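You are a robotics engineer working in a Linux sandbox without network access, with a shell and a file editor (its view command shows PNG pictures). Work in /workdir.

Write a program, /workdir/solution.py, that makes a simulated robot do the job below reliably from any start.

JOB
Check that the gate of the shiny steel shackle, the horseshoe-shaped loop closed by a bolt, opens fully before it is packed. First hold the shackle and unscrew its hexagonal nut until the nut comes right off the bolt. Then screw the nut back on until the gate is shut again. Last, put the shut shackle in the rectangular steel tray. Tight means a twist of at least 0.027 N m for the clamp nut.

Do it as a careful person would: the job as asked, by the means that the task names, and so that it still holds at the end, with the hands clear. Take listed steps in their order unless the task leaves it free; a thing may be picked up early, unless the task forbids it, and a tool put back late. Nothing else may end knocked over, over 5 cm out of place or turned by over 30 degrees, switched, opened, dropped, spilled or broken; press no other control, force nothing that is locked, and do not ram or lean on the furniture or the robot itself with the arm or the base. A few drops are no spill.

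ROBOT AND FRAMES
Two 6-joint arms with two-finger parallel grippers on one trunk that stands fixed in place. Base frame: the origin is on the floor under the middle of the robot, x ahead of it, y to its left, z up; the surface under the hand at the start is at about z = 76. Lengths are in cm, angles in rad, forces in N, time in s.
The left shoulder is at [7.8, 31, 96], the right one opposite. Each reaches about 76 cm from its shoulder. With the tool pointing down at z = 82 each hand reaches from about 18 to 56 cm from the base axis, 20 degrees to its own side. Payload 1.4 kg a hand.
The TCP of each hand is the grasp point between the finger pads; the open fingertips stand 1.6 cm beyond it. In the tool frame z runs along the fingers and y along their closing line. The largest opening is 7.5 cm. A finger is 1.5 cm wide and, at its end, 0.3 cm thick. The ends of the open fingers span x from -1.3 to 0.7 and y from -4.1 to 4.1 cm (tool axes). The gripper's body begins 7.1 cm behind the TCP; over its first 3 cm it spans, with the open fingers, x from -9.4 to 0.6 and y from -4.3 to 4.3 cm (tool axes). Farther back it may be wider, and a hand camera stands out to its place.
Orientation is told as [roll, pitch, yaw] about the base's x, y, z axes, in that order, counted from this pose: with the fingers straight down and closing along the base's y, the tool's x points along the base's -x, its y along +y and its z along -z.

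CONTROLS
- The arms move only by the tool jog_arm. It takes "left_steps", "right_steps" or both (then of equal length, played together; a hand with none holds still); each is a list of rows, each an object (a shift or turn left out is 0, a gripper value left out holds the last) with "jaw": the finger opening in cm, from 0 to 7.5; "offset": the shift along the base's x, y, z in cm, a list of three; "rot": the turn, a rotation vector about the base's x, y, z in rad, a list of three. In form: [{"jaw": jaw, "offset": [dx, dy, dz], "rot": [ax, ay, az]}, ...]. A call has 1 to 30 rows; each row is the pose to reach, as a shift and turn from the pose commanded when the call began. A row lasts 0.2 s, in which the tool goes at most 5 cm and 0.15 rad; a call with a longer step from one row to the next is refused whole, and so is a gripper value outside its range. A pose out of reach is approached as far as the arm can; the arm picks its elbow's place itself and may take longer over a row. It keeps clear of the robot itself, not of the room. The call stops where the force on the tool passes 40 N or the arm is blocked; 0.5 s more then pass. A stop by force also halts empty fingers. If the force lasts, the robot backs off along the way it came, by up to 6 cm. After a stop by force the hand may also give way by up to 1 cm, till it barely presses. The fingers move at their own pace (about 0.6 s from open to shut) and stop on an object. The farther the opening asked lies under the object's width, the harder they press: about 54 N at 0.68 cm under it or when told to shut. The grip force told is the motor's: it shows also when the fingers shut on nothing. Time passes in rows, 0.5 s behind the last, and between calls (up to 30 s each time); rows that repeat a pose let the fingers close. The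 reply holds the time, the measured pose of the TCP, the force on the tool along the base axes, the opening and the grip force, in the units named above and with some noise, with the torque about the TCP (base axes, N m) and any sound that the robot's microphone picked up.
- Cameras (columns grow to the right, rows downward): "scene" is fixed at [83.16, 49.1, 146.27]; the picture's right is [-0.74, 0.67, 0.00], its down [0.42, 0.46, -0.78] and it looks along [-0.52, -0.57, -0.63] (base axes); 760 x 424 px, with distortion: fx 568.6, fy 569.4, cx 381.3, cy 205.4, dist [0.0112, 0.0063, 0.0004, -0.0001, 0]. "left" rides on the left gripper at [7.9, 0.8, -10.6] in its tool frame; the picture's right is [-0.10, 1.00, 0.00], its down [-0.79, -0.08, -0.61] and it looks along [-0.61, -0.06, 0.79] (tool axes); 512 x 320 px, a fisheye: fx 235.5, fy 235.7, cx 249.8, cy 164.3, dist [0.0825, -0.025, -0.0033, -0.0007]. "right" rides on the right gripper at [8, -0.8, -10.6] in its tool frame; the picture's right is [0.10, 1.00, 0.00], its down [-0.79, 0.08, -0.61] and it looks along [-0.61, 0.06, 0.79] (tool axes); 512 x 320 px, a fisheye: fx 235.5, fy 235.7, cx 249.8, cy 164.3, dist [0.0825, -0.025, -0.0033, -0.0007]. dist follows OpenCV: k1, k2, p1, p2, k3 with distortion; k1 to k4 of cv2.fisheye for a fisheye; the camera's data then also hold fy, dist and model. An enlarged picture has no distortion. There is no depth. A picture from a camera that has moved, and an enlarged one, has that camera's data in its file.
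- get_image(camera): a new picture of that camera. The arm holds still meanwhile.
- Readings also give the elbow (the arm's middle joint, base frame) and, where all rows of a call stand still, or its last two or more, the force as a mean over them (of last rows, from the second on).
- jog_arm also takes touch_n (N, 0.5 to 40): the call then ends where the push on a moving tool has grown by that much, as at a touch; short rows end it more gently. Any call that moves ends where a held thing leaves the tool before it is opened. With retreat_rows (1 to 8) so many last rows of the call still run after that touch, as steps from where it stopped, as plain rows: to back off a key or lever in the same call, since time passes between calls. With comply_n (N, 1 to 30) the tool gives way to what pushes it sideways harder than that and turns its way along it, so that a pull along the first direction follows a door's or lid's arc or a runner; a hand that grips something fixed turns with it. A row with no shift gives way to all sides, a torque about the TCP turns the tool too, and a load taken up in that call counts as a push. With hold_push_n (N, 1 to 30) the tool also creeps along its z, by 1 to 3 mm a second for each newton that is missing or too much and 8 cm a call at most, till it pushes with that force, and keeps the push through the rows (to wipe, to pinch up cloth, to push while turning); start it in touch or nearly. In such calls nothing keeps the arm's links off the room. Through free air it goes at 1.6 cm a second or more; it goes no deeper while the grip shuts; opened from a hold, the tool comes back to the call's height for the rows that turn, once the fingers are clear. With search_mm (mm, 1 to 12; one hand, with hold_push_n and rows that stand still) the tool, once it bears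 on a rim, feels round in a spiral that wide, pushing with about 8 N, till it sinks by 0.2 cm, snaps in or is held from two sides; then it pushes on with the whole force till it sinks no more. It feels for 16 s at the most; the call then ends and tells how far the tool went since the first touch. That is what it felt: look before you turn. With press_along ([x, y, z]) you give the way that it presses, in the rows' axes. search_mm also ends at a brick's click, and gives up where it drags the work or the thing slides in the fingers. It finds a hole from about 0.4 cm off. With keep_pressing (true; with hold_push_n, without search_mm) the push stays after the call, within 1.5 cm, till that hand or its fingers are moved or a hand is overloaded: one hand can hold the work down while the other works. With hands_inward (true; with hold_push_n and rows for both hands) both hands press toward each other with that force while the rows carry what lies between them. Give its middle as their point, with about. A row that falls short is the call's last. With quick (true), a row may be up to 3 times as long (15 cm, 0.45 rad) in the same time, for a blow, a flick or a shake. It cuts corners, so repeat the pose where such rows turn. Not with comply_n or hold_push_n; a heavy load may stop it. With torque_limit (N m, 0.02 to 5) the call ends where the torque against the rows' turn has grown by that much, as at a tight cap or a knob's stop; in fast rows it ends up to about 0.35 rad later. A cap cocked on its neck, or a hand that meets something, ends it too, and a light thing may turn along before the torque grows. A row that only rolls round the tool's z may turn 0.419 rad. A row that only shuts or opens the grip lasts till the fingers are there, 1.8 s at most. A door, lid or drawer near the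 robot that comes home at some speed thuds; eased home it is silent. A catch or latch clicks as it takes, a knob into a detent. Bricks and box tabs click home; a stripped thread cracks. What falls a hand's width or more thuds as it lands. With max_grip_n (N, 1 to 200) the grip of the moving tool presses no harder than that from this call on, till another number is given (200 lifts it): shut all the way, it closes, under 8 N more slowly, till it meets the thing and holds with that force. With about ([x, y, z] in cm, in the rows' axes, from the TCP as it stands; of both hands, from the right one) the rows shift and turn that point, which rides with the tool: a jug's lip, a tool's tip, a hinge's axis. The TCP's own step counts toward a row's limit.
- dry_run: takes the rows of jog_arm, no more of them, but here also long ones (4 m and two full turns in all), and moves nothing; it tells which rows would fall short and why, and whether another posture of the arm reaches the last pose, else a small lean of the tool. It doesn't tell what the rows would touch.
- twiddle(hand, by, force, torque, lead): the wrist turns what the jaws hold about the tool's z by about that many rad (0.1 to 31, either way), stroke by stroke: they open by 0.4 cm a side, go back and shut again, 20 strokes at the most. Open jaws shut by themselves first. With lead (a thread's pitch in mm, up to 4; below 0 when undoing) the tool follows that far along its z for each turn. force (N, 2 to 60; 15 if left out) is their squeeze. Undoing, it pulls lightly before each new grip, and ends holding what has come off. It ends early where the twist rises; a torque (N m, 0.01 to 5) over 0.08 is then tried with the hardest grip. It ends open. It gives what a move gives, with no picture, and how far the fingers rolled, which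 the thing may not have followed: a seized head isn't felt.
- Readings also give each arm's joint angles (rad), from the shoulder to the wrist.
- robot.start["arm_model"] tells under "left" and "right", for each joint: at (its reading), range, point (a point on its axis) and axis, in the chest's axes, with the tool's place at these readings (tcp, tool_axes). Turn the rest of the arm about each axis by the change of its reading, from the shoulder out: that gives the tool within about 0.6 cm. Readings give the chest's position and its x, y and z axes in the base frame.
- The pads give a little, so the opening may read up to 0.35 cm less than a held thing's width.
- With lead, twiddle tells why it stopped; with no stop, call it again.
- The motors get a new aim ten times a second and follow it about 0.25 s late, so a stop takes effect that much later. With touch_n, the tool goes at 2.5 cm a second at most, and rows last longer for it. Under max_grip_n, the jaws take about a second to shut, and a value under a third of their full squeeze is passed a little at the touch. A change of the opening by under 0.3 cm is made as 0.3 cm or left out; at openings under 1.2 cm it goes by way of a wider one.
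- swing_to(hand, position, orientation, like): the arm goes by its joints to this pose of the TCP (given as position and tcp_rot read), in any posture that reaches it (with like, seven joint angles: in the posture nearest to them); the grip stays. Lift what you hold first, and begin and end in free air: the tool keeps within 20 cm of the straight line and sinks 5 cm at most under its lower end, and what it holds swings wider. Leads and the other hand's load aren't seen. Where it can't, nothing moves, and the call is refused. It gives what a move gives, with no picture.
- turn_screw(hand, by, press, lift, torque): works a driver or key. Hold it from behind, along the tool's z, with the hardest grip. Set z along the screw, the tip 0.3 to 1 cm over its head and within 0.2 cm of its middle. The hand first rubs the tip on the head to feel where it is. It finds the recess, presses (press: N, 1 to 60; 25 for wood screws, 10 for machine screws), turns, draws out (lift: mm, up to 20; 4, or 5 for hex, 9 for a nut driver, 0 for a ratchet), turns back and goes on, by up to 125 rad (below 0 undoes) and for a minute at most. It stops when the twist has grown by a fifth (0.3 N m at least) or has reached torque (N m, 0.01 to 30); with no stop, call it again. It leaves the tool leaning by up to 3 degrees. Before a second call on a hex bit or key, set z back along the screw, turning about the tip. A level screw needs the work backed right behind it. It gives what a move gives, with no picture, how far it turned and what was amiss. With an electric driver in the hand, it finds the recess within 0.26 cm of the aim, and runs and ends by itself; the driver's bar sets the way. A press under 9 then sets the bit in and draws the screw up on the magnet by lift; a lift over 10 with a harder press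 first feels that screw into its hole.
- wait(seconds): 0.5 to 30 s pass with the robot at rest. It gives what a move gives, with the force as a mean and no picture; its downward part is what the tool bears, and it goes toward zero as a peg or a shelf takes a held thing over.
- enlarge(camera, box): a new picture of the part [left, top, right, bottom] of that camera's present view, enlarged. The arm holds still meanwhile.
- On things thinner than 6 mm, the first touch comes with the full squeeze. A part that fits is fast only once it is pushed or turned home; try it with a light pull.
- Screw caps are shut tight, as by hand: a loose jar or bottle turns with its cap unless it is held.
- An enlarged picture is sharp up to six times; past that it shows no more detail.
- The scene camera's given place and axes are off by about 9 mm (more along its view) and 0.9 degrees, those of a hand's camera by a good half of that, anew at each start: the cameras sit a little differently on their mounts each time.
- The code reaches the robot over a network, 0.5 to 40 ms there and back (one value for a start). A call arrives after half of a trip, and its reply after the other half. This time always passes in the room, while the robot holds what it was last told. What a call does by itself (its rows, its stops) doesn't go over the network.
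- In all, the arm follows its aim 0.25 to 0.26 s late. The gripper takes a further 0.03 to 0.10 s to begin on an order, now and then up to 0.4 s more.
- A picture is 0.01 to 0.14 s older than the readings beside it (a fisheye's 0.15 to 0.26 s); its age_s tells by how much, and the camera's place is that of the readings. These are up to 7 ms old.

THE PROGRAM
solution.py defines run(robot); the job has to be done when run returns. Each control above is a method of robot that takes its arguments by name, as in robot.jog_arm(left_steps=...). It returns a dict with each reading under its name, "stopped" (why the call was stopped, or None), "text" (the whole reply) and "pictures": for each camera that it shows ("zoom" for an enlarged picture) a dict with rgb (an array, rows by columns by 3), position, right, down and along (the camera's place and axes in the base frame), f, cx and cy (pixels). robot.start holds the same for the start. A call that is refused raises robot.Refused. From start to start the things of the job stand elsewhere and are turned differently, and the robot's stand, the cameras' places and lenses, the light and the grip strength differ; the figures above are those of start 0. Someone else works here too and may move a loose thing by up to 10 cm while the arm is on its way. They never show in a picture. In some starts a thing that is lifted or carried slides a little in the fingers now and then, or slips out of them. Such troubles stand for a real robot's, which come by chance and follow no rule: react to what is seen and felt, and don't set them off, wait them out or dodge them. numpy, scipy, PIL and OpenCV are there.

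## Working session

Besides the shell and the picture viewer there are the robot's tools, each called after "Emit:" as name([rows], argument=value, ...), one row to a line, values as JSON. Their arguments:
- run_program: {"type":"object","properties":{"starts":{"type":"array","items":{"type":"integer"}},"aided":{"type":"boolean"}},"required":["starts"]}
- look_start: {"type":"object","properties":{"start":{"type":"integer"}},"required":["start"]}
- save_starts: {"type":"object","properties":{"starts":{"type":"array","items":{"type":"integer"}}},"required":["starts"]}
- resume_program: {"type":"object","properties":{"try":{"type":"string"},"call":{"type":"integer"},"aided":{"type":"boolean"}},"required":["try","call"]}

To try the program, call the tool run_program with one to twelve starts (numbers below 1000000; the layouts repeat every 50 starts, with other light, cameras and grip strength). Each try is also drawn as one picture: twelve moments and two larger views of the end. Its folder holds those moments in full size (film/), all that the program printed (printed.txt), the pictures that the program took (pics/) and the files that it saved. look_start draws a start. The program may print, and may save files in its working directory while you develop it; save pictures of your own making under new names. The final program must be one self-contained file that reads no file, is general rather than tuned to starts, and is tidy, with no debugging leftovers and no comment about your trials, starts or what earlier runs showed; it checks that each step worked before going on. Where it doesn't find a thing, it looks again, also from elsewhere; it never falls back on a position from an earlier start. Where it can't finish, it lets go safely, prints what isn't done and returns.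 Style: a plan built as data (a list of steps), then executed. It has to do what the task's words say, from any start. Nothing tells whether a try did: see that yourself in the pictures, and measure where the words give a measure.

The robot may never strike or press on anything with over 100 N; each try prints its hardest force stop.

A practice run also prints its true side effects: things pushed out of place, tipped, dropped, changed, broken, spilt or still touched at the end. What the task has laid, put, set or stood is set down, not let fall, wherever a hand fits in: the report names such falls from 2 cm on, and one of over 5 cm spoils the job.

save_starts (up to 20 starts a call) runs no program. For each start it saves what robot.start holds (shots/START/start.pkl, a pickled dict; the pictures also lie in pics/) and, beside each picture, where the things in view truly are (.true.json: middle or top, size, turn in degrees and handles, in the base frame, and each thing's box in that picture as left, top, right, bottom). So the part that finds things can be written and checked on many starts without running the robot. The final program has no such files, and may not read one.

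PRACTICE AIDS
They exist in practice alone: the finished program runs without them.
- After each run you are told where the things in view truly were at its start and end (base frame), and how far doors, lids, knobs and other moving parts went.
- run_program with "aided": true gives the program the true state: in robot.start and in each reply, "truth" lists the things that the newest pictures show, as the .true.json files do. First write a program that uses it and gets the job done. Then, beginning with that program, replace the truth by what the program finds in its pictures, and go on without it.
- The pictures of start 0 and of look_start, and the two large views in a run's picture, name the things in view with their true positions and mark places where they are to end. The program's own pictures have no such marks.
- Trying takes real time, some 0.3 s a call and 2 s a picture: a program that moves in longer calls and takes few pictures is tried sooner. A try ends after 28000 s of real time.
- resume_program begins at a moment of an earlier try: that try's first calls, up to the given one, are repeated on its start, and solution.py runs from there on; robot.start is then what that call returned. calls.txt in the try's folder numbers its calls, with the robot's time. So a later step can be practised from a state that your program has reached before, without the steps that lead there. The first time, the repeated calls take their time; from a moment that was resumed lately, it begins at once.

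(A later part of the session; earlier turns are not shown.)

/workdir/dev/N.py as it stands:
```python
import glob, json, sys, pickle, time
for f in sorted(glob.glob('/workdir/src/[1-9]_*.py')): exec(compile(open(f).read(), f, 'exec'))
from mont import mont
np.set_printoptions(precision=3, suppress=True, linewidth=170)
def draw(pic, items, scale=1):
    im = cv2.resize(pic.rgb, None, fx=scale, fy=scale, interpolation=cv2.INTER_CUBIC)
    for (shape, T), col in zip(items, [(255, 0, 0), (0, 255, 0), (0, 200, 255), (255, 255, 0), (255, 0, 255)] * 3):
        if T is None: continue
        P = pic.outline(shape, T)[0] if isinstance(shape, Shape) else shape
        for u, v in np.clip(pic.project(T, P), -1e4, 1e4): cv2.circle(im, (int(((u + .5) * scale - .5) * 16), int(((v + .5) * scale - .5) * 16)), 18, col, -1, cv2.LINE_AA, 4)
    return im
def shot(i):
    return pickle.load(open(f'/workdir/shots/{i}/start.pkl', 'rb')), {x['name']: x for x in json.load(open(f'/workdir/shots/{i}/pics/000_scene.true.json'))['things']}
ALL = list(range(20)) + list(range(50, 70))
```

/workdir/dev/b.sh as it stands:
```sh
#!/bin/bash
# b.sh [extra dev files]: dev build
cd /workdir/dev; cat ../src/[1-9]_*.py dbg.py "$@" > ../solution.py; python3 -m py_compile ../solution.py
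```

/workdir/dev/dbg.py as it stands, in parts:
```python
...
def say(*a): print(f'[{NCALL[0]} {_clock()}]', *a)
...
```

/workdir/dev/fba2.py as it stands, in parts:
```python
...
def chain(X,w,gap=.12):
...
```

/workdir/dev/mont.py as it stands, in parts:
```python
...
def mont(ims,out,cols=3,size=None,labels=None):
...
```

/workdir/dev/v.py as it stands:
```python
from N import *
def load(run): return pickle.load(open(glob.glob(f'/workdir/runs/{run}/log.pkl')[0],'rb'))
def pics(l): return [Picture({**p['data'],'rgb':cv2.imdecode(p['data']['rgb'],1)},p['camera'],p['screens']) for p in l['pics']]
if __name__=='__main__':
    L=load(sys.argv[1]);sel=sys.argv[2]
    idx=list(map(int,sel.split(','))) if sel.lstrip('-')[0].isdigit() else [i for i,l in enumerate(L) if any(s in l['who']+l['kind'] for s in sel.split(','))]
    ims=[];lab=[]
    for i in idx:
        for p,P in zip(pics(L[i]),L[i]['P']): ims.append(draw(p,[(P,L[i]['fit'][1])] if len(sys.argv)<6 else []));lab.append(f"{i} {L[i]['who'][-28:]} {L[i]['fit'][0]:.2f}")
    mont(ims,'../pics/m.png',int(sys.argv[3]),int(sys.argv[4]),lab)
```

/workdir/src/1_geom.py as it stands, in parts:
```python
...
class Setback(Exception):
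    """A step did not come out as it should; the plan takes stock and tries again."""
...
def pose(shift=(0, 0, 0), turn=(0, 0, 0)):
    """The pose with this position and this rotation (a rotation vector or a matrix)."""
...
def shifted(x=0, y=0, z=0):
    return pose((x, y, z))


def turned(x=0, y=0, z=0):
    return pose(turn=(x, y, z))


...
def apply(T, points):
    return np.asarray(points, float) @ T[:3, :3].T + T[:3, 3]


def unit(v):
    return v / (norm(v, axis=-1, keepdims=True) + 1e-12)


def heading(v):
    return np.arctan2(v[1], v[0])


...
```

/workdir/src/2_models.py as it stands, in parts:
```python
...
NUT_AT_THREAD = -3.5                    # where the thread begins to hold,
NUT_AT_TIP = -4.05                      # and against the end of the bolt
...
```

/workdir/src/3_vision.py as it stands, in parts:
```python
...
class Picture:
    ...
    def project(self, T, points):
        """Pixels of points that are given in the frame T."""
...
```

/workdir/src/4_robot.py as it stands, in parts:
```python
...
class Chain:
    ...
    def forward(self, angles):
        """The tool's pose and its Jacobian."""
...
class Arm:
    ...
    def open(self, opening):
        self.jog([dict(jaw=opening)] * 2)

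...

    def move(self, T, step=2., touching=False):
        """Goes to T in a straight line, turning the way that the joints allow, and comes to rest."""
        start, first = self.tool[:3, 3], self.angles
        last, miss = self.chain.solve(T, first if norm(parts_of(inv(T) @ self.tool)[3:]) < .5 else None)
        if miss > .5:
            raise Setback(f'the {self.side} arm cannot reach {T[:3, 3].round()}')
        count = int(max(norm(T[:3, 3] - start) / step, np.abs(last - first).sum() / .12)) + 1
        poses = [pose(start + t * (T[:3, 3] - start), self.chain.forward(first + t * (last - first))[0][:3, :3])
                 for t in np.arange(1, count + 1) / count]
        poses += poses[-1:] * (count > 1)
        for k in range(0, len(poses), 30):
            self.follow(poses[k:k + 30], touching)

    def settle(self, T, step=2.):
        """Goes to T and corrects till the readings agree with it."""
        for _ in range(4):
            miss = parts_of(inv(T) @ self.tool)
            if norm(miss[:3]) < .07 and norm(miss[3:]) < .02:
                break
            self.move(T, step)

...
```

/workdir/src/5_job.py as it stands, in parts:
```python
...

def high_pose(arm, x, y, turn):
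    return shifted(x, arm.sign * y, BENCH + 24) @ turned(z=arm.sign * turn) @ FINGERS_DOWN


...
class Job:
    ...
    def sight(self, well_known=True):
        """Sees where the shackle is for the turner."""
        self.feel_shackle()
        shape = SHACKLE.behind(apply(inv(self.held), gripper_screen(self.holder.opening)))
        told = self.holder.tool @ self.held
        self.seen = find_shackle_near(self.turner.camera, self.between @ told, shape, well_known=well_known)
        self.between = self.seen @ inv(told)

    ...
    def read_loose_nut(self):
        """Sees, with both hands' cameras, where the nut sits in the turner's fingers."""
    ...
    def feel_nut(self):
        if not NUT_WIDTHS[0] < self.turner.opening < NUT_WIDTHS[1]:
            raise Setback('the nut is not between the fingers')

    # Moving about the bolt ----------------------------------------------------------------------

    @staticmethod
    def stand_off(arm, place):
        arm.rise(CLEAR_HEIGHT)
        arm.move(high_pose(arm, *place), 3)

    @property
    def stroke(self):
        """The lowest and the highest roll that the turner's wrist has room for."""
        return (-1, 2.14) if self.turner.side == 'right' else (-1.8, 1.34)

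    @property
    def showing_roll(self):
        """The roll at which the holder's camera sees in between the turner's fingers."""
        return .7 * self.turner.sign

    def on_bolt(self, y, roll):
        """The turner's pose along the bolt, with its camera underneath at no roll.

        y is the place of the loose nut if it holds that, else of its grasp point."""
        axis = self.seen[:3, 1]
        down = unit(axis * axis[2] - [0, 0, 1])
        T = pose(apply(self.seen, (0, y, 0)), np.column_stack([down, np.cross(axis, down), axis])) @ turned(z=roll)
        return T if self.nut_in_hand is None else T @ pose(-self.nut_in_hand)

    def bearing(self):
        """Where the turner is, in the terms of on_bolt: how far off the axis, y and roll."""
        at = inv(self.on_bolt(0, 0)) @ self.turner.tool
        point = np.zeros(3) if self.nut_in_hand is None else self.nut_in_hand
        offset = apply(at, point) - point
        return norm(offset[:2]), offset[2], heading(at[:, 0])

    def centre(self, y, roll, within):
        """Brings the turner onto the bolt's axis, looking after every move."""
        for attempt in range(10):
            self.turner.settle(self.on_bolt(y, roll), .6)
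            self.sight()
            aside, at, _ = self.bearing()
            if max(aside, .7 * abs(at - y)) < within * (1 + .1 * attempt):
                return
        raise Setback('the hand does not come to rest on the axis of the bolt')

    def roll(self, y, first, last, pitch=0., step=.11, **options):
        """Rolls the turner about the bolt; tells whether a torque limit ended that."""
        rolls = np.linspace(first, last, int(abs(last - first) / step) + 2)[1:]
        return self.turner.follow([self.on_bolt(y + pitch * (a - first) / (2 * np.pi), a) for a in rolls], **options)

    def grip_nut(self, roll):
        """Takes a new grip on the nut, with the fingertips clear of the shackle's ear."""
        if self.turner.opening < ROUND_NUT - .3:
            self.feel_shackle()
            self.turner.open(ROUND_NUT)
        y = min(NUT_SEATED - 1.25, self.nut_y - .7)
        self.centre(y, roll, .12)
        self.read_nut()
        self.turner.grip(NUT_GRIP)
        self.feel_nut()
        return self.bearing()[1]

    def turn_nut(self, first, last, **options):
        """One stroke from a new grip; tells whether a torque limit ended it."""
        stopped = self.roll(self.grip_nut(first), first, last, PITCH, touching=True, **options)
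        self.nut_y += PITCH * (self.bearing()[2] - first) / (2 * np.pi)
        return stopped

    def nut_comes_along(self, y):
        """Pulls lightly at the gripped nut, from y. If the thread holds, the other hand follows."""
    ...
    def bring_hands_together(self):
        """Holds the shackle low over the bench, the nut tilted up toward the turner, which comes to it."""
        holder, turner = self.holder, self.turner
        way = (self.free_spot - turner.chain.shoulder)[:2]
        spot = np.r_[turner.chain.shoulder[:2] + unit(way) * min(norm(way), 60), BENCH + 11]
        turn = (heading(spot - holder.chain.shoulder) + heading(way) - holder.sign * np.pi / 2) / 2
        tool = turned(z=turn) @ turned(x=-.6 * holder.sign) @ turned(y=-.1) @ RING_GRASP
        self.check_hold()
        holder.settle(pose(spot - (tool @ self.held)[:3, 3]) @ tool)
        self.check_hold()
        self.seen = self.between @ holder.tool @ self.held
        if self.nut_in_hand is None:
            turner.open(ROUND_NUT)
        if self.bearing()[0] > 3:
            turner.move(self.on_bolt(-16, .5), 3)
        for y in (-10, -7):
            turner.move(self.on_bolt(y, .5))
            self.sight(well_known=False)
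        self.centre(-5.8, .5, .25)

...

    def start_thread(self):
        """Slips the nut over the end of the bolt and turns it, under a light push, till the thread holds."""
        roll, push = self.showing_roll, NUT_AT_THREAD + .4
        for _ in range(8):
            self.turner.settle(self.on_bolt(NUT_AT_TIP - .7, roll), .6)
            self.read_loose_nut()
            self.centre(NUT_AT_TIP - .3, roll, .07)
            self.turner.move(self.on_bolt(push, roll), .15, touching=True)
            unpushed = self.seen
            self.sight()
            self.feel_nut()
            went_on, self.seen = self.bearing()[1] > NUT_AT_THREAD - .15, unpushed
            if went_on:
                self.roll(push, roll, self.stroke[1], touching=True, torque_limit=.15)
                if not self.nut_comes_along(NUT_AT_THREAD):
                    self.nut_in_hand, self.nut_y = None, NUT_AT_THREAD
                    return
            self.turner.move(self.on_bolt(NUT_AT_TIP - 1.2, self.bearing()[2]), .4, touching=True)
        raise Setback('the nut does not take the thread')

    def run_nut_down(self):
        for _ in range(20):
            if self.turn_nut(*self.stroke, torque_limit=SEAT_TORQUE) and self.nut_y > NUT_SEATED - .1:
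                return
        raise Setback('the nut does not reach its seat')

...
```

Emit:
resume_program(try="020_start1", call=237)

```text
start 1: the program ran to its end; ended at 482 s after 169 calls; force stops 0; side effects: gate clamp is still touched; gate clamp/cap is still touched; picture: runs/024_start1/film.png
truly, at the start (base frame, cm): gate clamp middle [57.1, 9.6, 77.4], turned 0.0 degrees; steel tray middle [41.8, -7.4, 78.0], turned -66.0 degrees; clamp nut middle [53.8, 7.5, 77.6], turned 0.0 degrees; rusty plate middle [46.9, -37.3, 76.1], turned -135.0 degrees; scrap plate middle [53.3, -30.9, 76.1], turned -135.0 degrees; angle iron middle [59.4, -25.3, 77.7], turned 126.0 degrees; stone chip middle [63.0, -23.3, 76.8], turned -104.0 degrees; stone chip middle [64.6, -19.9, 76.7], turned -78.0 degrees
truly, at the end (base frame, cm): gate clamp middle [53.8, 5.6, 87.1], turned -36.0 degrees; steel tray middle [41.8, -7.4, 78.0], turned -66.0 degrees; clamp nut middle [48.8, 4.7, 88.5], turned -66.0 degrees; stone chip middle [75.5, -10.7, 76.4], turned 155.0 degrees; angle iron middle [59.4, -25.3, 77.7], turned 126.0 degrees; stone chip middle [87.2, 7.1, 76.3], turned 24.0 degrees; sheet offcut middle [88.7, 10.6, 76.1], turned -135.0 degrees; stone chip middle [89.7, 6.2, 76.4], turned -77.0 degrees; scrap plate middle [53.3, -30.9, 76.1], turned -135.0 degrees; stone chip middle [92.9, 9.3, 76.6], turned -46.0 degrees; pliers middle [91.2, -16.3, 76.6], turned 158.0 degrees; pliers handle middle [89.7, -17.8, 76.6], turned to 0.0 degrees (shut 0.0, open 32.0); rusty plate middle [46.9, -37.3, 76.1], turned -135.0 degrees
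truly, parts that move: pliers handle turns from 0 (shut) to 32 (open) degrees: 0 at the start, 0 to 0 on the way, 0 at the end
earing [ 0.187 -4.461 -0.001]
[365 442.7] RES   tilted [ 0.052 -0.18  -4.461]
[367 444.9]   #36 sight 50 0.83 d [-0.252  0.234  0.034  0.001 -0.003  0.006]
[367 444.9]      bearing [ 0.503 -4.221 -0.004]
[367 444.9] RES   touch [-0.403 -0.302 -4.221]
[369 446.6]   #37 sight 50 0.83 d [ 0.037 -0.013  0.081  0.001  0.001 -0.001]
[369 446.6]      bearing [ 0.53  -4.215  0.   ]
[369 446.6] RES   side [-0.427 -0.315 -4.215]
[371 450.1]   #38 sight 50 0.75 d [ 0.121  0.354 -0.05  -0.     0.007  0.   ]
[371 450.1]      bearing [ 0.432 -4.286  0.001]
[371 450.1] RES   upright [-0.42  -0.102 -4.286]
[373 452.2]   #39 sight 50 0.78 d [ 0.103  0.03  -0.044  0.003  0.    -0.005]
[373 452.2]      bearing [ 0.166 -4.302  0.001]
[373 452.2] RES   relax [-0.151 -0.069 -4.302]
[374 454.8] RES 0 -1 0.6 0.6
[379 458.4]   #40 centre/sight 50 0.77 d [-0.099 -0.034  0.049 -0.002 -0.001  0.001]
[379 458.4]      bearing [ 0.094 -5.947  0.   ]
[384 462.0]   #41 centre/sight 50 0.76 d [-0.02  -0.019  0.001  0.001  0.    -0.002]
[384 462.0]      bearing [ 0.118 -4.818 -0.001]
[389 466.9]   #42 sight 50 0.68 d [ 0.124  0.465 -0.051  0.001  0.009 -0.009]
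[389 466.9]      bearing [ 0.331 -4.983 -0.009]
[393 469.2]   #43 sight 50 0.69 d [-0.086 -0.052 -0.037 -0.002 -0.    -0.002]
[393 469.2]      bearing [ 0.389 -4.389  0.001]
[393 469.2] RES   tilted [-0.371 -0.117 -4.389]
[395 471.5]   #44 sight 50 0.68 d [-0.041  0.091 -0.103  0.001  0.001 -0.001]
[395 471.5]      bearing [ 0.465 -3.952  0.   ]
[395 471.5] RES   touch [-0.455 -0.098 -3.952]
[397 474.3]   #45 sight 50 0.67 d [ 0.107 -0.093 -0.019 -0.001  0.001  0.001]
[397 474.3]      bearing [ 0.112 -3.703 -0.002]
[397 474.3] RES   side [-0.112 -0.01  -3.703]
[399 478.0]   #46 sight 50 0.75 d [ 0.098 -0.338  0.055  0.003  0.003  0.006]
[399 478.0]      bearing [ 0.045 -3.513  0.001]
[399 478.0] RES   upright [-0.045  0.002 -3.513]
[401 479.2]   #47 sight 50 0.74 d [-0.154 -0.002  0.069 -0.001 -0.002  0.005]
[401 479.2]      bearing [ 0.054 -3.491  0.004]
[401 479.2] RES   relax [-0.054 -0.001 -3.491]
[403 481.9]   #48 read_loose_nut/check_hold 50 0.76 d [-0.001 -0.008  0.036 -0.003  0.006  0.002]
[403 481.9]   HELD [-0.025 -0.004 -0.004 -0.003 -0.022  0.007] 5.6 53.0
[404 481.9]   #49 read_loose_nut/sight 50 0.77 d [ 0.274 -0.412  0.04  -0.004 -0.006 -0.008]
[404 481.9]      bearing [ 0.136 -4.6    0.002]
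[406 481.9]   #50 NUT 0.66 [ 0.103 -4.599 -0.111 -0.012  1.99  -0.017]
[406 481.9]   INHAND [-0.004  0.011  0.694]
real 171 cpu 6
```

```bash
cd /workdir; grep 'RES\|>>\|INHAND\|real\|Could\|HELD' runs/024_start1/printed.txt | cut -c1-300
```

```text
[238 324.9] RES -0.7 1 0.6 0.3
[255 337.0] RES   tilted [ 0.514  0.187 -4.521]
[257 339.5] RES   touch [ 0.324 -0.259 -4.053]
[259 341.5] RES   side [ 0.291 -0.266 -4.049]
[261 345.0] RES   upright [ 0.125 -0.017 -4.23 ]
[263 346.2] RES   relax [ 0.252  0.112 -4.25 ]
[264 348.9] RES -0.7 -1 0.6 0.3
[282 362.4] RES   tilted [-0.452 -0.064 -4.463]
[284 364.7] RES   touch [-0.601 -0.17  -3.962]
[286 367.3] RES   side [-0.54  -0.104 -3.982]
[288 370.8] RES   upright [-0.012  0.001 -3.514]
[290 372.4] RES   relax [-0.011 -0.002 -3.512]
[291 375.1] RES 0 1 0.6 0.3
[310 390.4] RES   tilted [ 0.288 -0.141 -4.471]
[312 392.7] RES   touch [-0.145 -0.247 -4.197]
[314 394.5] RES   side [-0.154 -0.251 -4.188]
[316 398.0] RES   upright [-0.106 -0.126 -4.224]
[318 399.6] RES   relax [-0.018 -0.163 -4.237]
[319 402.3] RES 0 -1 0.6 0.3
[337 415.9] RES   tilted [-0.504  0.233 -4.386]
[339 418.1] RES   touch [-0.653  0.07  -3.92 ]
[341 420.8] RES   side [-0.602  0.025 -3.907]
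[343 424.3] RES   upright [-0.037  0.    -3.499]
[345 425.6] RES   relax [-0.037  0.006 -3.508]
[346 428.2] RES 0 1 0.6 0.6
[365 442.7] RES   tilted [ 0.052 -0.18  -4.461]
[367 444.9] RES   touch [-0.403 -0.302 -4.221]
[369 446.6] RES   side [-0.427 -0.315 -4.215]
[371 450.1] RES   upright [-0.42  -0.102 -4.286]
[373 452.2] RES   relax [-0.151 -0.069 -4.302]
[374 454.8] RES 0 -1 0.6 0.6
[393 469.2] RES   tilted [-0.371 -0.117 -4.389]
[395 471.5] RES   touch [-0.455 -0.098 -3.952]
[397 474.3] RES   side [-0.112 -0.01  -3.703]
[399 478.0] RES   upright [-0.045  0.002 -3.513]
[401 479.2] RES   relax [-0.054 -0.001 -3.491]
[403 481.9]   HELD [-0.025 -0.004 -0.004 -0.003 -0.022  0.007] 5.6 53.0
[406 481.9]   INHAND [-0.004  0.011  0.694]
real 171 cpu 6
```

```bash
cd /workdir/dev; grep -B2 'RES  ' ../runs/024_start1/printed.txt | grep -o '#[0-9]*\|RES.*' | paste - - | head -15; cat > t8.py <<'E'
from v import *
L=load('024_start1');ims=[];idx=list(map(int,sys.argv[1].split(',')))
for i in idx:
    p=pics(L[i])[0];u,v=p.project(L[i]['fit'][1],[[0,-4,0]])[0].astype(int);im=np.pad(p.rgb,((90,90),(90,90),(0,0)))[v:v+180,u:u+180];ims.append(cv2.resize(im,None,fx=2,fy=2,interpolation=cv2.INTER_CUBIC))
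mont(ims,'../pics/m.png',5,None,idx)
E
python3 t8.py 3,4,5,6,7,11,12,13,14,15,19,20,21,22,23
```

```text
#3	RES   tilted [ 0.514  0.187 -4.521]
#4	RES   touch [ 0.324 -0.259 -4.053]
#5	RES   side [ 0.291 -0.266 -4.049]
#6	RES   upright [ 0.125 -0.017 -4.23 ]
#7	RES   relax [ 0.252  0.112 -4.25 ]
#11	RES   tilted [-0.452 -0.064 -4.463]
#12	RES   touch [-0.601 -0.17  -3.962]
#13	RES   side [-0.54  -0.104 -3.982]
#14	RES   upright [-0.012  0.001 -3.514]
#15	RES   relax [-0.011 -0.002 -3.512]
#19	RES   tilted [ 0.288 -0.141 -4.471]
#20	RES   touch [-0.145 -0.247 -4.197]
#21	RES   side [-0.154 -0.251 -4.188]
#22	RES   upright [-0.106 -0.126 -4.224]
#23	RES   relax [-0.018 -0.163 -4.237]
```

View /workdir/pics/m.png

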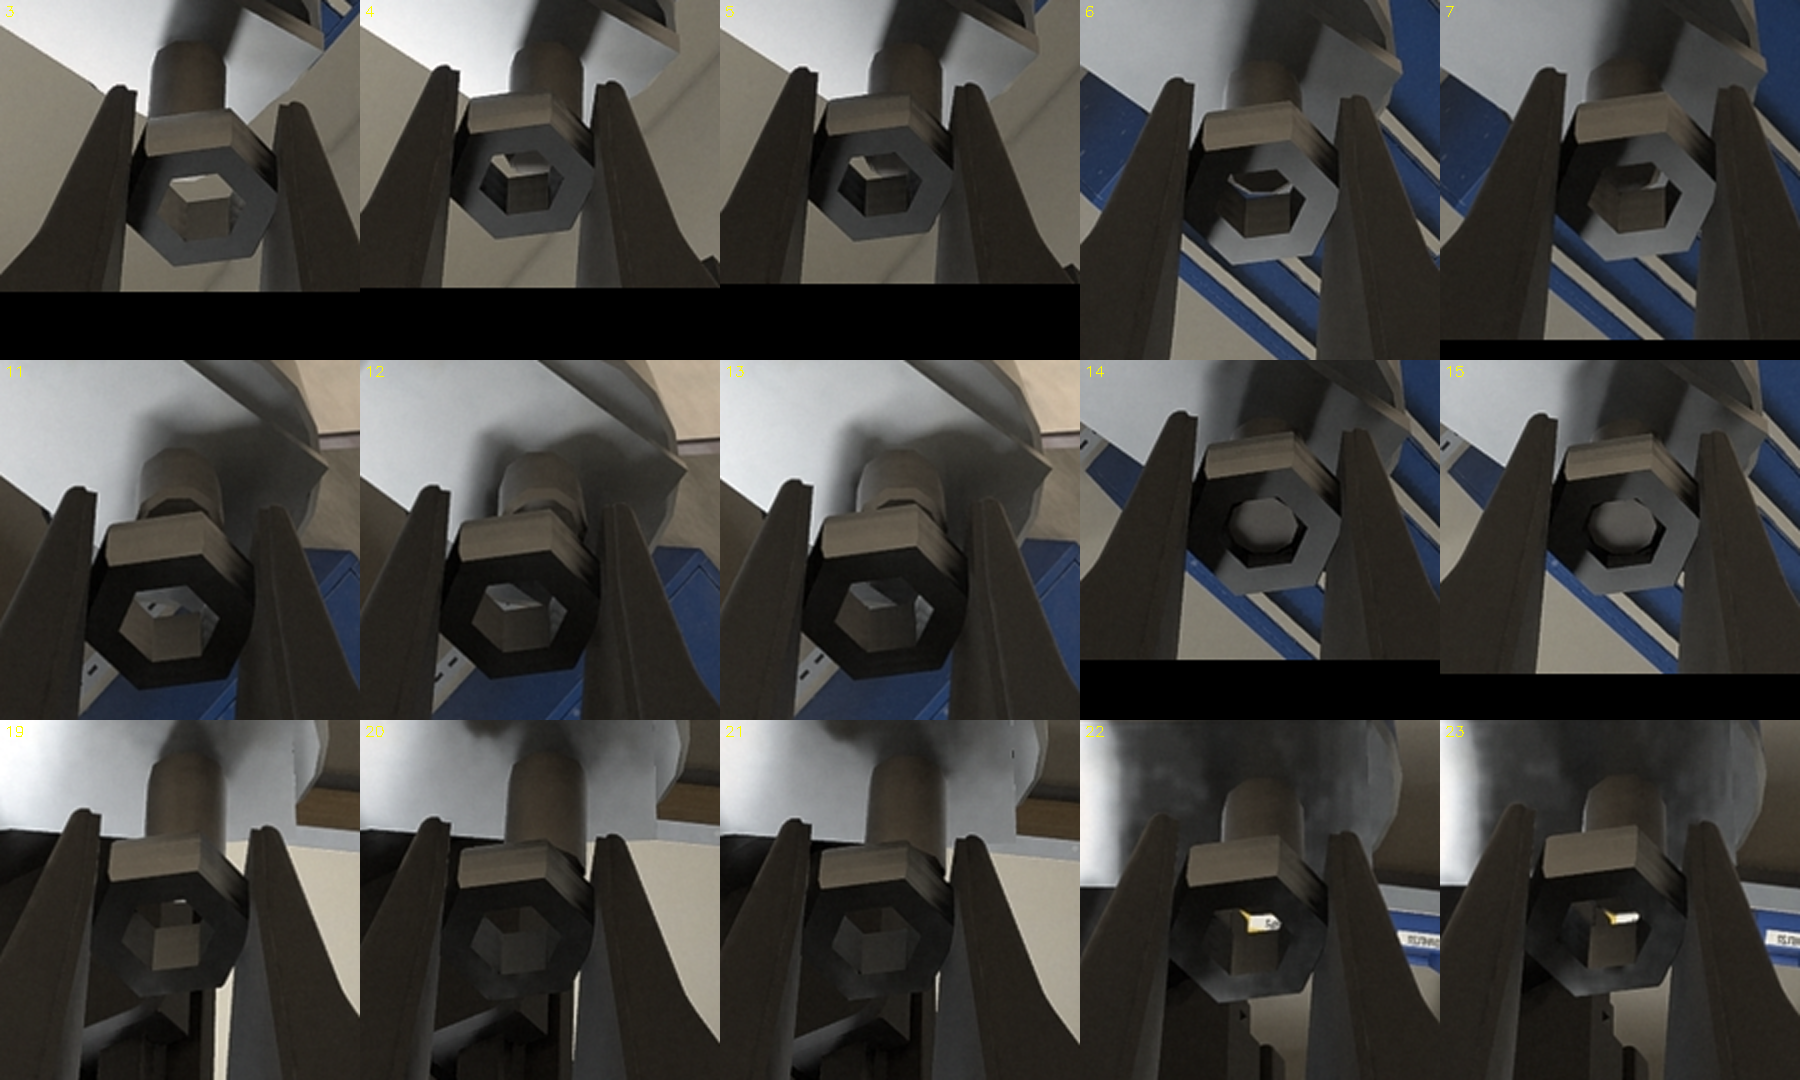

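```bash
cd /workdir/dev; python3 - <<'E'
s=open('/workdir/src/5_job.py').read()
a=s.index('    def on_bolt(');b=s.index('    def roll(')
s=s[:a]+'''    @property
    def tip(self):
        """The point of the turner that is steered: the loose nut if it holds that, else its grasp point."""
        return np.eye(4) if self.nut_in_hand is None else pose(self.nut_in_hand)

    def on_bolt(self, y, roll, lean=0., sunk=0.):
        """The turner's pose along the bolt with its tip at y; at no roll its camera is underneath.

        sunk shifts the tip toward the camera's side, and lean tilts the wrist the other way."""
        axis = self.seen[:3, 1]
        down = unit(axis * axis[2] - [0, 0, 1])
        T = pose(apply(self.seen, (0, y, 0)), np.column_stack([down, np.cross(axis, down), axis]))
        return T @ turned(z=roll) @ shifted(sunk) @ turned(y=lean) @ inv(self.tip)

    def off_from(self, target):
        return inv(target @ self.tip) @ self.turner.tool @ self.tip

    def bearing(self):
        """Where the turner is, in the terms of on_bolt: how far off the axis, y and roll."""
        at = self.off_from(self.on_bolt(0, 0))
        return Bearing(norm(at[:2, 3]), at[2, 3], heading(at[:, 0]))

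    def centre(self, within, *place):
        """Brings the turner to a place of on_bolt, looking after every move."""
        for attempt in range(10):
            self.turner.settle(self.on_bolt(*place), .6)
            self.sight()
            if norm(self.off_from(self.on_bolt(*place))[:3, 3] * [1, 1, .6]) < within * (1 + .1 * attempt):
                return
        raise Setback('the hand does not come to rest in line with the bolt')

'''+s[b:]
s=s.replace('self.centre(y, roll, .12)','self.centre(.14, y, roll)').replace('self.centre(-5.8, .5, .25)','self.centre(.25, -5.8, .5)')
s=s.replace('self.bearing()[0]','self.bearing().aside').replace('self.bearing()[1]','self.bearing().y').replace('self.bearing()[2]','self.bearing().roll')
s=s.replace('''

def high_pose(''','''
Bearing = namedtuple('Bearing', 'aside y roll')


def high_pose(''')
a=s.index('    def start_thread(');b=s.index('    def run_nut_down(')
s=s[:a]+'''    def slip_nut_on(self, roll, push):
        """Tries once to get the nut over the end of the bolt, and tells whether it went.

        The nut has less play than the arms. So it is offered aslant, till the bolt's edge dips into
        its hole, drawn sideways against that edge, which centres it, and only then straightened."""
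        lean, hook = .25, .4
        self.turner.settle(self.on_bolt(NUT_AT_TIP - .9, roll), .6)
        self.read_loose_nut()
        straight, home = self.on_bolt(push, roll, 0, hook), self.on_bolt(push, roll)
        self.centre(.17, NUT_AT_TIP - .5, roll, lean, -hook)
        aslant = [self.on_bolt(push - .25, roll, lean, sunk) for sunk in (-hook, hook)]
        for target in (*aslant, straight, home):
            self.turner.move(target, .12, .02, touching=True)
        self.sight()
        self.feel_nut()
        return self.bearing().y > NUT_AT_THREAD - .2 and self.bearing().aside < .25

    def start_thread(self):
        """Puts the nut on the bolt and turns it, under a light push, till the thread holds."""
        roll, push = self.showing_roll, NUT_AT_THREAD + .4
        for _ in range(8):
            if self.slip_nut_on(roll, push):
                self.roll(push, roll, self.stroke[1], touching=True, torque_limit=.15)
                if not self.nut_comes_along(NUT_AT_THREAD - .2):
                    self.nut_in_hand, self.nut_y = None, NUT_AT_THREAD
                    return
            self.turner.move(self.on_bolt(NUT_AT_TIP - 2.5, self.bearing().roll), .4, touching=True)
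        raise Setback('the nut does not take the thread')

'''+s[b:]
open('/workdir/src/5_job.py','w').write(s)
s=open('/workdir/src/4_robot.py').read()
s=s.replace('def move(self, T, step=2., touching=False):','def move(self, T, step=2., turn_step=.11, touching=False):')
s=s.replace('''        count = int(max(norm(T[:3, 3] - start) / step, np.abs(last - first).sum() / .12)) + 1
''','''        swing = max(norm(self.chain.forward(angles)[1][3:] @ (last - first)) for angles in np.linspace(first, last, 4))
        count = int(max(norm(T[:3, 3] - start) / step, swing / turn_step, np.abs(last - first).max() / .11)) + 1
''')
open('/workdir/src/4_robot.py','w').write(s)
E
cat > x4.py <<'E'
RESUME = ('020_start1', 237)
def exp(self):
    for i in range(8):
        r = self.slip_nut_on(self.showing_roll, NUT_AT_THREAD + .4); say('RES', r, self.off_from(self.on_bolt(0, self.showing_roll))[:3, 3])
        self.turner.move(self.on_bolt(NUT_AT_TIP - 3, self.bearing().roll), .4, touching=True)
    self.start_thread()
PLAN = [s._replace(action=exp) if s.gives == 'nut on' else s for s in PLAN]
E
./b.sh x4.py
```

```text
(no output)
```

Emit:
resume_program(try="020_start1", call=237)

```text
start 1: the program ran to its end; ended at 897 s after 455 calls; force stops 0; side effects: none; picture: runs/025_start1/film.png
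truly, at the start (base frame, cm): gate clamp middle [57.1, 9.6, 77.4], turned 0.0 degrees; steel tray middle [41.8, -7.4, 78.0], turned -66.0 degrees; clamp nut middle [53.8, 7.5, 77.6], turned 0.0 degrees; rusty plate middle [46.9, -37.3, 76.1], turned -135.0 degrees; scrap plate middle [53.3, -30.9, 76.1], turned -135.0 degrees; angle iron middle [59.4, -25.3, 77.7], turned 126.0 degrees; stone chip middle [63.0, -23.3, 76.8], turned -104.0 degrees; stone chip middle [64.6, -19.9, 76.7], turned -78.0 degrees
truly, at the end (base frame, cm): gate clamp middle [41.4, -8.2, 77.8], turned -49.0 degrees; steel tray middle [41.8, -7.4, 78.0], turned -66.0 degrees; rusty plate middle [46.9, -37.3, 76.1], turned -135.0 degrees; scrap plate middle [53.3, -30.9, 76.1], turned -135.0 degrees; polish tin middle [21.9, -62.9, 77.4], turned -135.0 degrees; angle iron middle [59.4, -25.3, 77.7], turned 126.0 degrees; clamp nut middle [37.5, -7.2, 78.0], turned -49.0 degrees; gear wheel middle [48.9, -65.9, 80.0], turned -135.0 degrees; stone chip middle [64.1, -39.6, 76.4], turned -112.0 degrees; wax tin middle [28.7, -71.1, 77.7], turned -135.0 degrees; stone chip middle [63.0, -23.3, 76.8], turned -104.0 degrees; stone chip middle [67.8, -40.1, 76.4], turned -36.0 degrees; square bar middle [63.7, -57.4, 76.7], turned -135.0 degrees; stone chip middle [64.6, -19.9, 76.7], turned -78.0 degrees; wire offcut middle [61.6, -61.1, 77.6], turned -137.0 degrees
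626  0.007  0.     1.008 -0.001]
[640 840.9]    >> ['stopped in row 5 (right hand): the torque grew by the amount asked; the commanded pose is now the measured one']
[640 840.9] TURNED True -2.616 1.56 5.6
Done: screw the nut down.
[640 840.9] STEP tighten the nut
[646 845.4]   #99 tighten/turn_nut/grip_nut/centre/sight 50 0.80 d [-0.059 -0.05  -0.004 -0.002  0.     0.001]
[646 845.4]      bearing [ 0.201 -3.912 -0.697]
[650 847.7]   #100 tighten/turn_nut/grip_nut/centre/sight 50 0.80 d [-0.055  0.025 -0.174 -0.004 -0.001 -0.002]
[650 847.7]      bearing [ 0.193 -3.868 -0.704]
[654 850.0]   #101 tighten/turn_nut/grip_nut/centre/sight 50 0.80 d [ 0.073  0.038  0.095  0.003 -0.001 -0.001]
[654 850.0]      bearing [ 0.067 -3.896 -0.697]
[655 850.0]   #102 NUT 0.47 [ 0.007 -2.617  0.005 -0.     0.362 -0.001]
[657 854.2]    >> ['stopped in row 5 (right hand): the torque grew by the amount asked; the commanded pose is now the measured one']
[657 854.2] TURNED True -2.615 1.56 5.6
[658 854.2]   #103 tighten/sight 50 0.80 d [ 0.207 -0.09  -0.019 -0.001  0.003 -0.005]
[658 854.2]      bearing [ 0.182 -3.905 -0.59 ]
[660 855.7]   #104 tighten/sight 50 0.81 d [ 0.02  -0.076 -0.003 -0.     0.004  0.003]
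[660 855.7]      bearing [ 0.229 -3.909 -0.509]
[661 855.7]   #105 NUT 0.56 [ 0.002 -2.62   0.    -0.     0.369 -0.   ]
[663 857.0]   #106 tighten/sight 50 0.81 d [ 0.021  0.018  0.035  0.001 -0.    -0.003]
[663 857.0]      bearing [ 0.233 -3.928 -0.484]
[664 857.0]   #107 NUT 0.54 [-0.004 -2.626 -0.004 -0.     0.363 -0.001]
Done: tighten the nut.
[664 857.0] STEP take the free hand away
Done: take the free hand away.
[666 864.1] STEP find the tray
[667 864.1]   #108 TRAY 0.64 [42.549 -7.07  77.118  0.009  0.013  1.986]
Done: find the tray.
[667 864.1] STEP lay the shackle in the tray
[669 865.8]   #109 lay_in_tray/check_hold 50 0.80 d [ 0.009  0.019 -0.232  0.001 -0.044 -0.004]
[669 865.8]   HELD [-0.024 -0.001 -0.007 -0.    -0.066 -0.   ] 5.6 52.9
[671 868.9]   #110 TRAY 0.45 [44.365 -7.974 74.995  0.004 -0.013  1.973]
[671 868.9]   #110 TRAY 0.63 [42.679 -7.134 77.222  0.006  0.013  1.986]
[672 868.9]   #111 lay_in_tray/check_hold 50 0.73 d [ 0.001 -0.    -0.003  0.    -0.    -0.   ]
[672 868.9]   HELD [-0.023 -0.002 -0.009  0.    -0.066 -0.   ] 5.6 53.0
Done: lay the shackle in the tray.
[690 892.3] STEP see that it lies in the tray
[691 892.3]   #112 confirm 110 0.61 d [-0.663 -0.557 -0.182 -0.066  0.027  0.003]
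Done: see that it lies in the tray.
real 572 cpu 19
```

```bash
cd /workdir; grep -v 'sight\|bearing\|check_hold' runs/025_start1/printed.txt | cut -c1-200
```

```text
[243 328.4]   HELD [-0.025 -0.004 -0.006 -0.    -0.029  0.005] 5.6 52.6
[246 328.4]   #2 NUT 0.72 [ 0.253 -4.948 -0.281 -0.011  1.308 -0.042]
[246 328.4]   INHAND [-0.05   0.008  0.685]
[269 351.2] RES False [-0.027  0.033 -3.834]
[275 357.7]   HELD [-0.025 -0.003 -0.006  0.    -0.031  0.005] 5.6 52.6
[278 357.7]   #10 NUT 0.69 [ 0.008 -4.876 -0.088 -0.009  1.316 -0.032]
[278 357.7]   INHAND [-0.05   0.003  0.694]
[291 373.7] RES True [-0.022 -0.004 -3.528]
[297 380.2]   HELD [-0.025 -0.001 -0.006  0.    -0.028  0.005] 5.6 53.0
[300 380.2]   #16 NUT 0.67 [ 0.196 -4.085  0.154 -0.012  1.288 -0.035]
[300 380.2]   INHAND [-0.01   0.007  0.694]
[315 397.8] RES True [ 0.001  0.003 -3.532]
[321 404.2]   HELD [-0.026 -0.001 -0.005  0.    -0.027  0.005] 5.6 52.6
[324 404.2]   #22 NUT 0.66 [ 0.04  -4.094  0.069 -0.014  1.271 -0.024]
[324 404.2]   INHAND [-0.007  0.     0.714]
[344 425.1] RES True [-0.009  0.001 -3.525]
[349 430.8]   HELD [-0.028 -0.003 -0.004 -0.001 -0.024  0.004] 5.6 53.0
[352 430.8]   #29 NUT 0.69 [ 0.104 -4.137 -0.028 -0.006  1.286 -0.011]
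[352 430.8]   INHAND [-0.012  0.007  0.746]
[364 446.2] RES True [-0.027  0.005 -3.501]
[370 452.6]   HELD [-0.029 -0.002 -0.004 -0.001 -0.022  0.004] 5.6 52.9
[373 452.6]   #35 NUT 0.66 [ 0.193 -4.309  0.241 -0.008  1.283 -0.021]
[373 452.6]   INHAND [0.032 0.003 0.716]
[396 475.6] RES False [ 0.662  0.317 -4.144]
[401 481.1]   HELD [-0.028 -0.003 -0.004 -0.001 -0.023  0.004] 5.6 52.9
[404 481.1]   #43 NUT 0.69 [ 0.047 -4.766  0.024 -0.025  1.297 -0.034]
[404 481.1]   INHAND [0.015 0.003 0.743]
[424 502.7] RES False [-0.4   -0.134 -4.021]
[430 508.9]   HELD [-0.029 -0.002 -0.004 -0.001 -0.025  0.004] 5.6 53.1
[433 508.9]   #50 NUT 0.67 [ 0.077 -4.334 -0.047 -0.012  1.303 -0.022]
[433 508.9]   INHAND [0.034 0.002 0.712]
[448 526.5] RES True [ 0.01   0.002 -3.535]
[452 531.4]   HELD [-0.028 -0.002 -0.004 -0.001 -0.022  0.003] 5.6 53.0
[455 531.4]   #56 NUT 0.69 [ 0.148 -4.063 -0.039 -0.014  1.299 -0.042]
[455 531.4]   INHAND [0.01  0.007 0.749]
[476 560.7] PULL False
Done: start the nut on the thread again.
[476 560.7] STEP screw the nut down
[491 575.2]   #64 NUT 0.50 [-0.003 -3.443  0.003 -0.     1.013 -0.002]
[493 585.9] TURNED False -3.368 1.56 5.6
[502 596.7]   #67 NUT 0.57 [-0.001 -3.366  0.008 -0.     1.011 -0.002]
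[504 609.2] TURNED False -3.292 1.56 5.6
[515 621.4]   #70 NUT 0.52 [-0.006 -3.308 -0.002 -0.     0.834 -0.002]
[517 633.9] TURNED False -3.233 1.56 5.6
[528 646.2]   #73 NUT 0.57 [-0.003 -3.216  0.002  0.     0.863 -0.002]
[530 657.6] TURNED False -3.141 1.56 5.6
[544 671.4]   #77 NUT 0.50 [-0.005 -3.129  0.001 -0.     0.896 -0.002]
[546 681.7] TURNED False -3.054 1.56 5.6
[553 691.9]   #79 NUT 0.50 [ 0.    -3.066  0.006 -0.     0.896 -0.002]
[555 703.6] TURNED False -2.991 1.56 5.6
[572 719.7]   #83 NUT 0.49 [-0.    -2.98   0.007 -0.     0.893 -0.002]
[574 730.4] TURNED False -2.905 1.56 5.6
[585 742.8]   #86 NUT 0.50 [ 0.003 -2.934  0.005  0.     0.928 -0.001]
[587 753.8] TURNED False -2.859 1.56 5.6
[597 765.3]   #89 NUT 0.48 [ 0.004 -2.853  0.006 -0.     0.952 -0.001]
[599 775.8] TURNED False -2.778 1.56 5.6
[611 788.5]   #92 NUT 0.45 [ 0.006 -2.77   0.008  0.     0.98  -0.001]
[613 800.8] TURNED False -2.695 1.56 5.6
[625 813.9]   #95 NUT 0.47 [ 0.009 -2.701  0.009  0.     0.975 -0.001]
[627 824.2] TURNED False -2.626 1.56 5.6
[638 836.7]   #98 NUT 0.46 [ 0.005 -2.626  0.007  0.     1.008 -0.001]
[640 840.9]    >> ['stopped in row 5 (right hand): the torque grew by the amount asked; the commanded pose is now the measured one']
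[640 840.9] TURNED True -2.616 1.56 5.6
Done: screw the nut down.
[640 840.9] STEP tighten the nut
[655 850.0]   #102 NUT 0.47 [ 0.007 -2.617  0.005 -0.     0.362 -0.001]
[657 854.2]    >> ['stopped in row 5 (right hand): the torque grew by the amount asked; the commanded pose is now the measured one']
[657 854.2] TURNED True -2.615 1.56 5.6
[661 855.7]   #105 NUT 0.56 [ 0.002 -2.62   0.    -0.     0.369 -0.   ]
[664 857.0]   #107 NUT 0.54 [-0.004 -2.626 -0.004 -0.     0.363 -0.001]
Done: tighten the nut.
[664 857.0] STEP take the free hand away
Done: take the free hand away.
[666 864.1] STEP find the tray
[667 864.1]   #108 TRAY 0.64 [42.549 -7.07  77.118  0.009  0.013  1.986]
Done: find the tray.
[667 864.1] STEP lay the shackle in the tray
[669 865.8]   HELD [-0.024 -0.001 -0.007 -0.    -0.066 -0.   ] 5.6 52.9
[671 868.9]   #110 TRAY 0.45 [44.365 -7.974 74.995  0.004 -0.013  1.973]
[671 868.9]   #110 TRAY 0.63 [42.679 -7.134 77.222  0.006  0.013  1.986]
[672 868.9]   HELD [-0.023 -0.002 -0.009  0.    -0.066 -0.   ] 5.6 53.0
Done: lay the shackle in the tray.
[690 892.3] STEP see that it lies in the tray
[691 892.3]   #112 confirm 110 0.61 d [-0.663 -0.557 -0.182 -0.066  0.027  0.003]
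Done: see that it lies in the tray.
real 572 cpu 19
```

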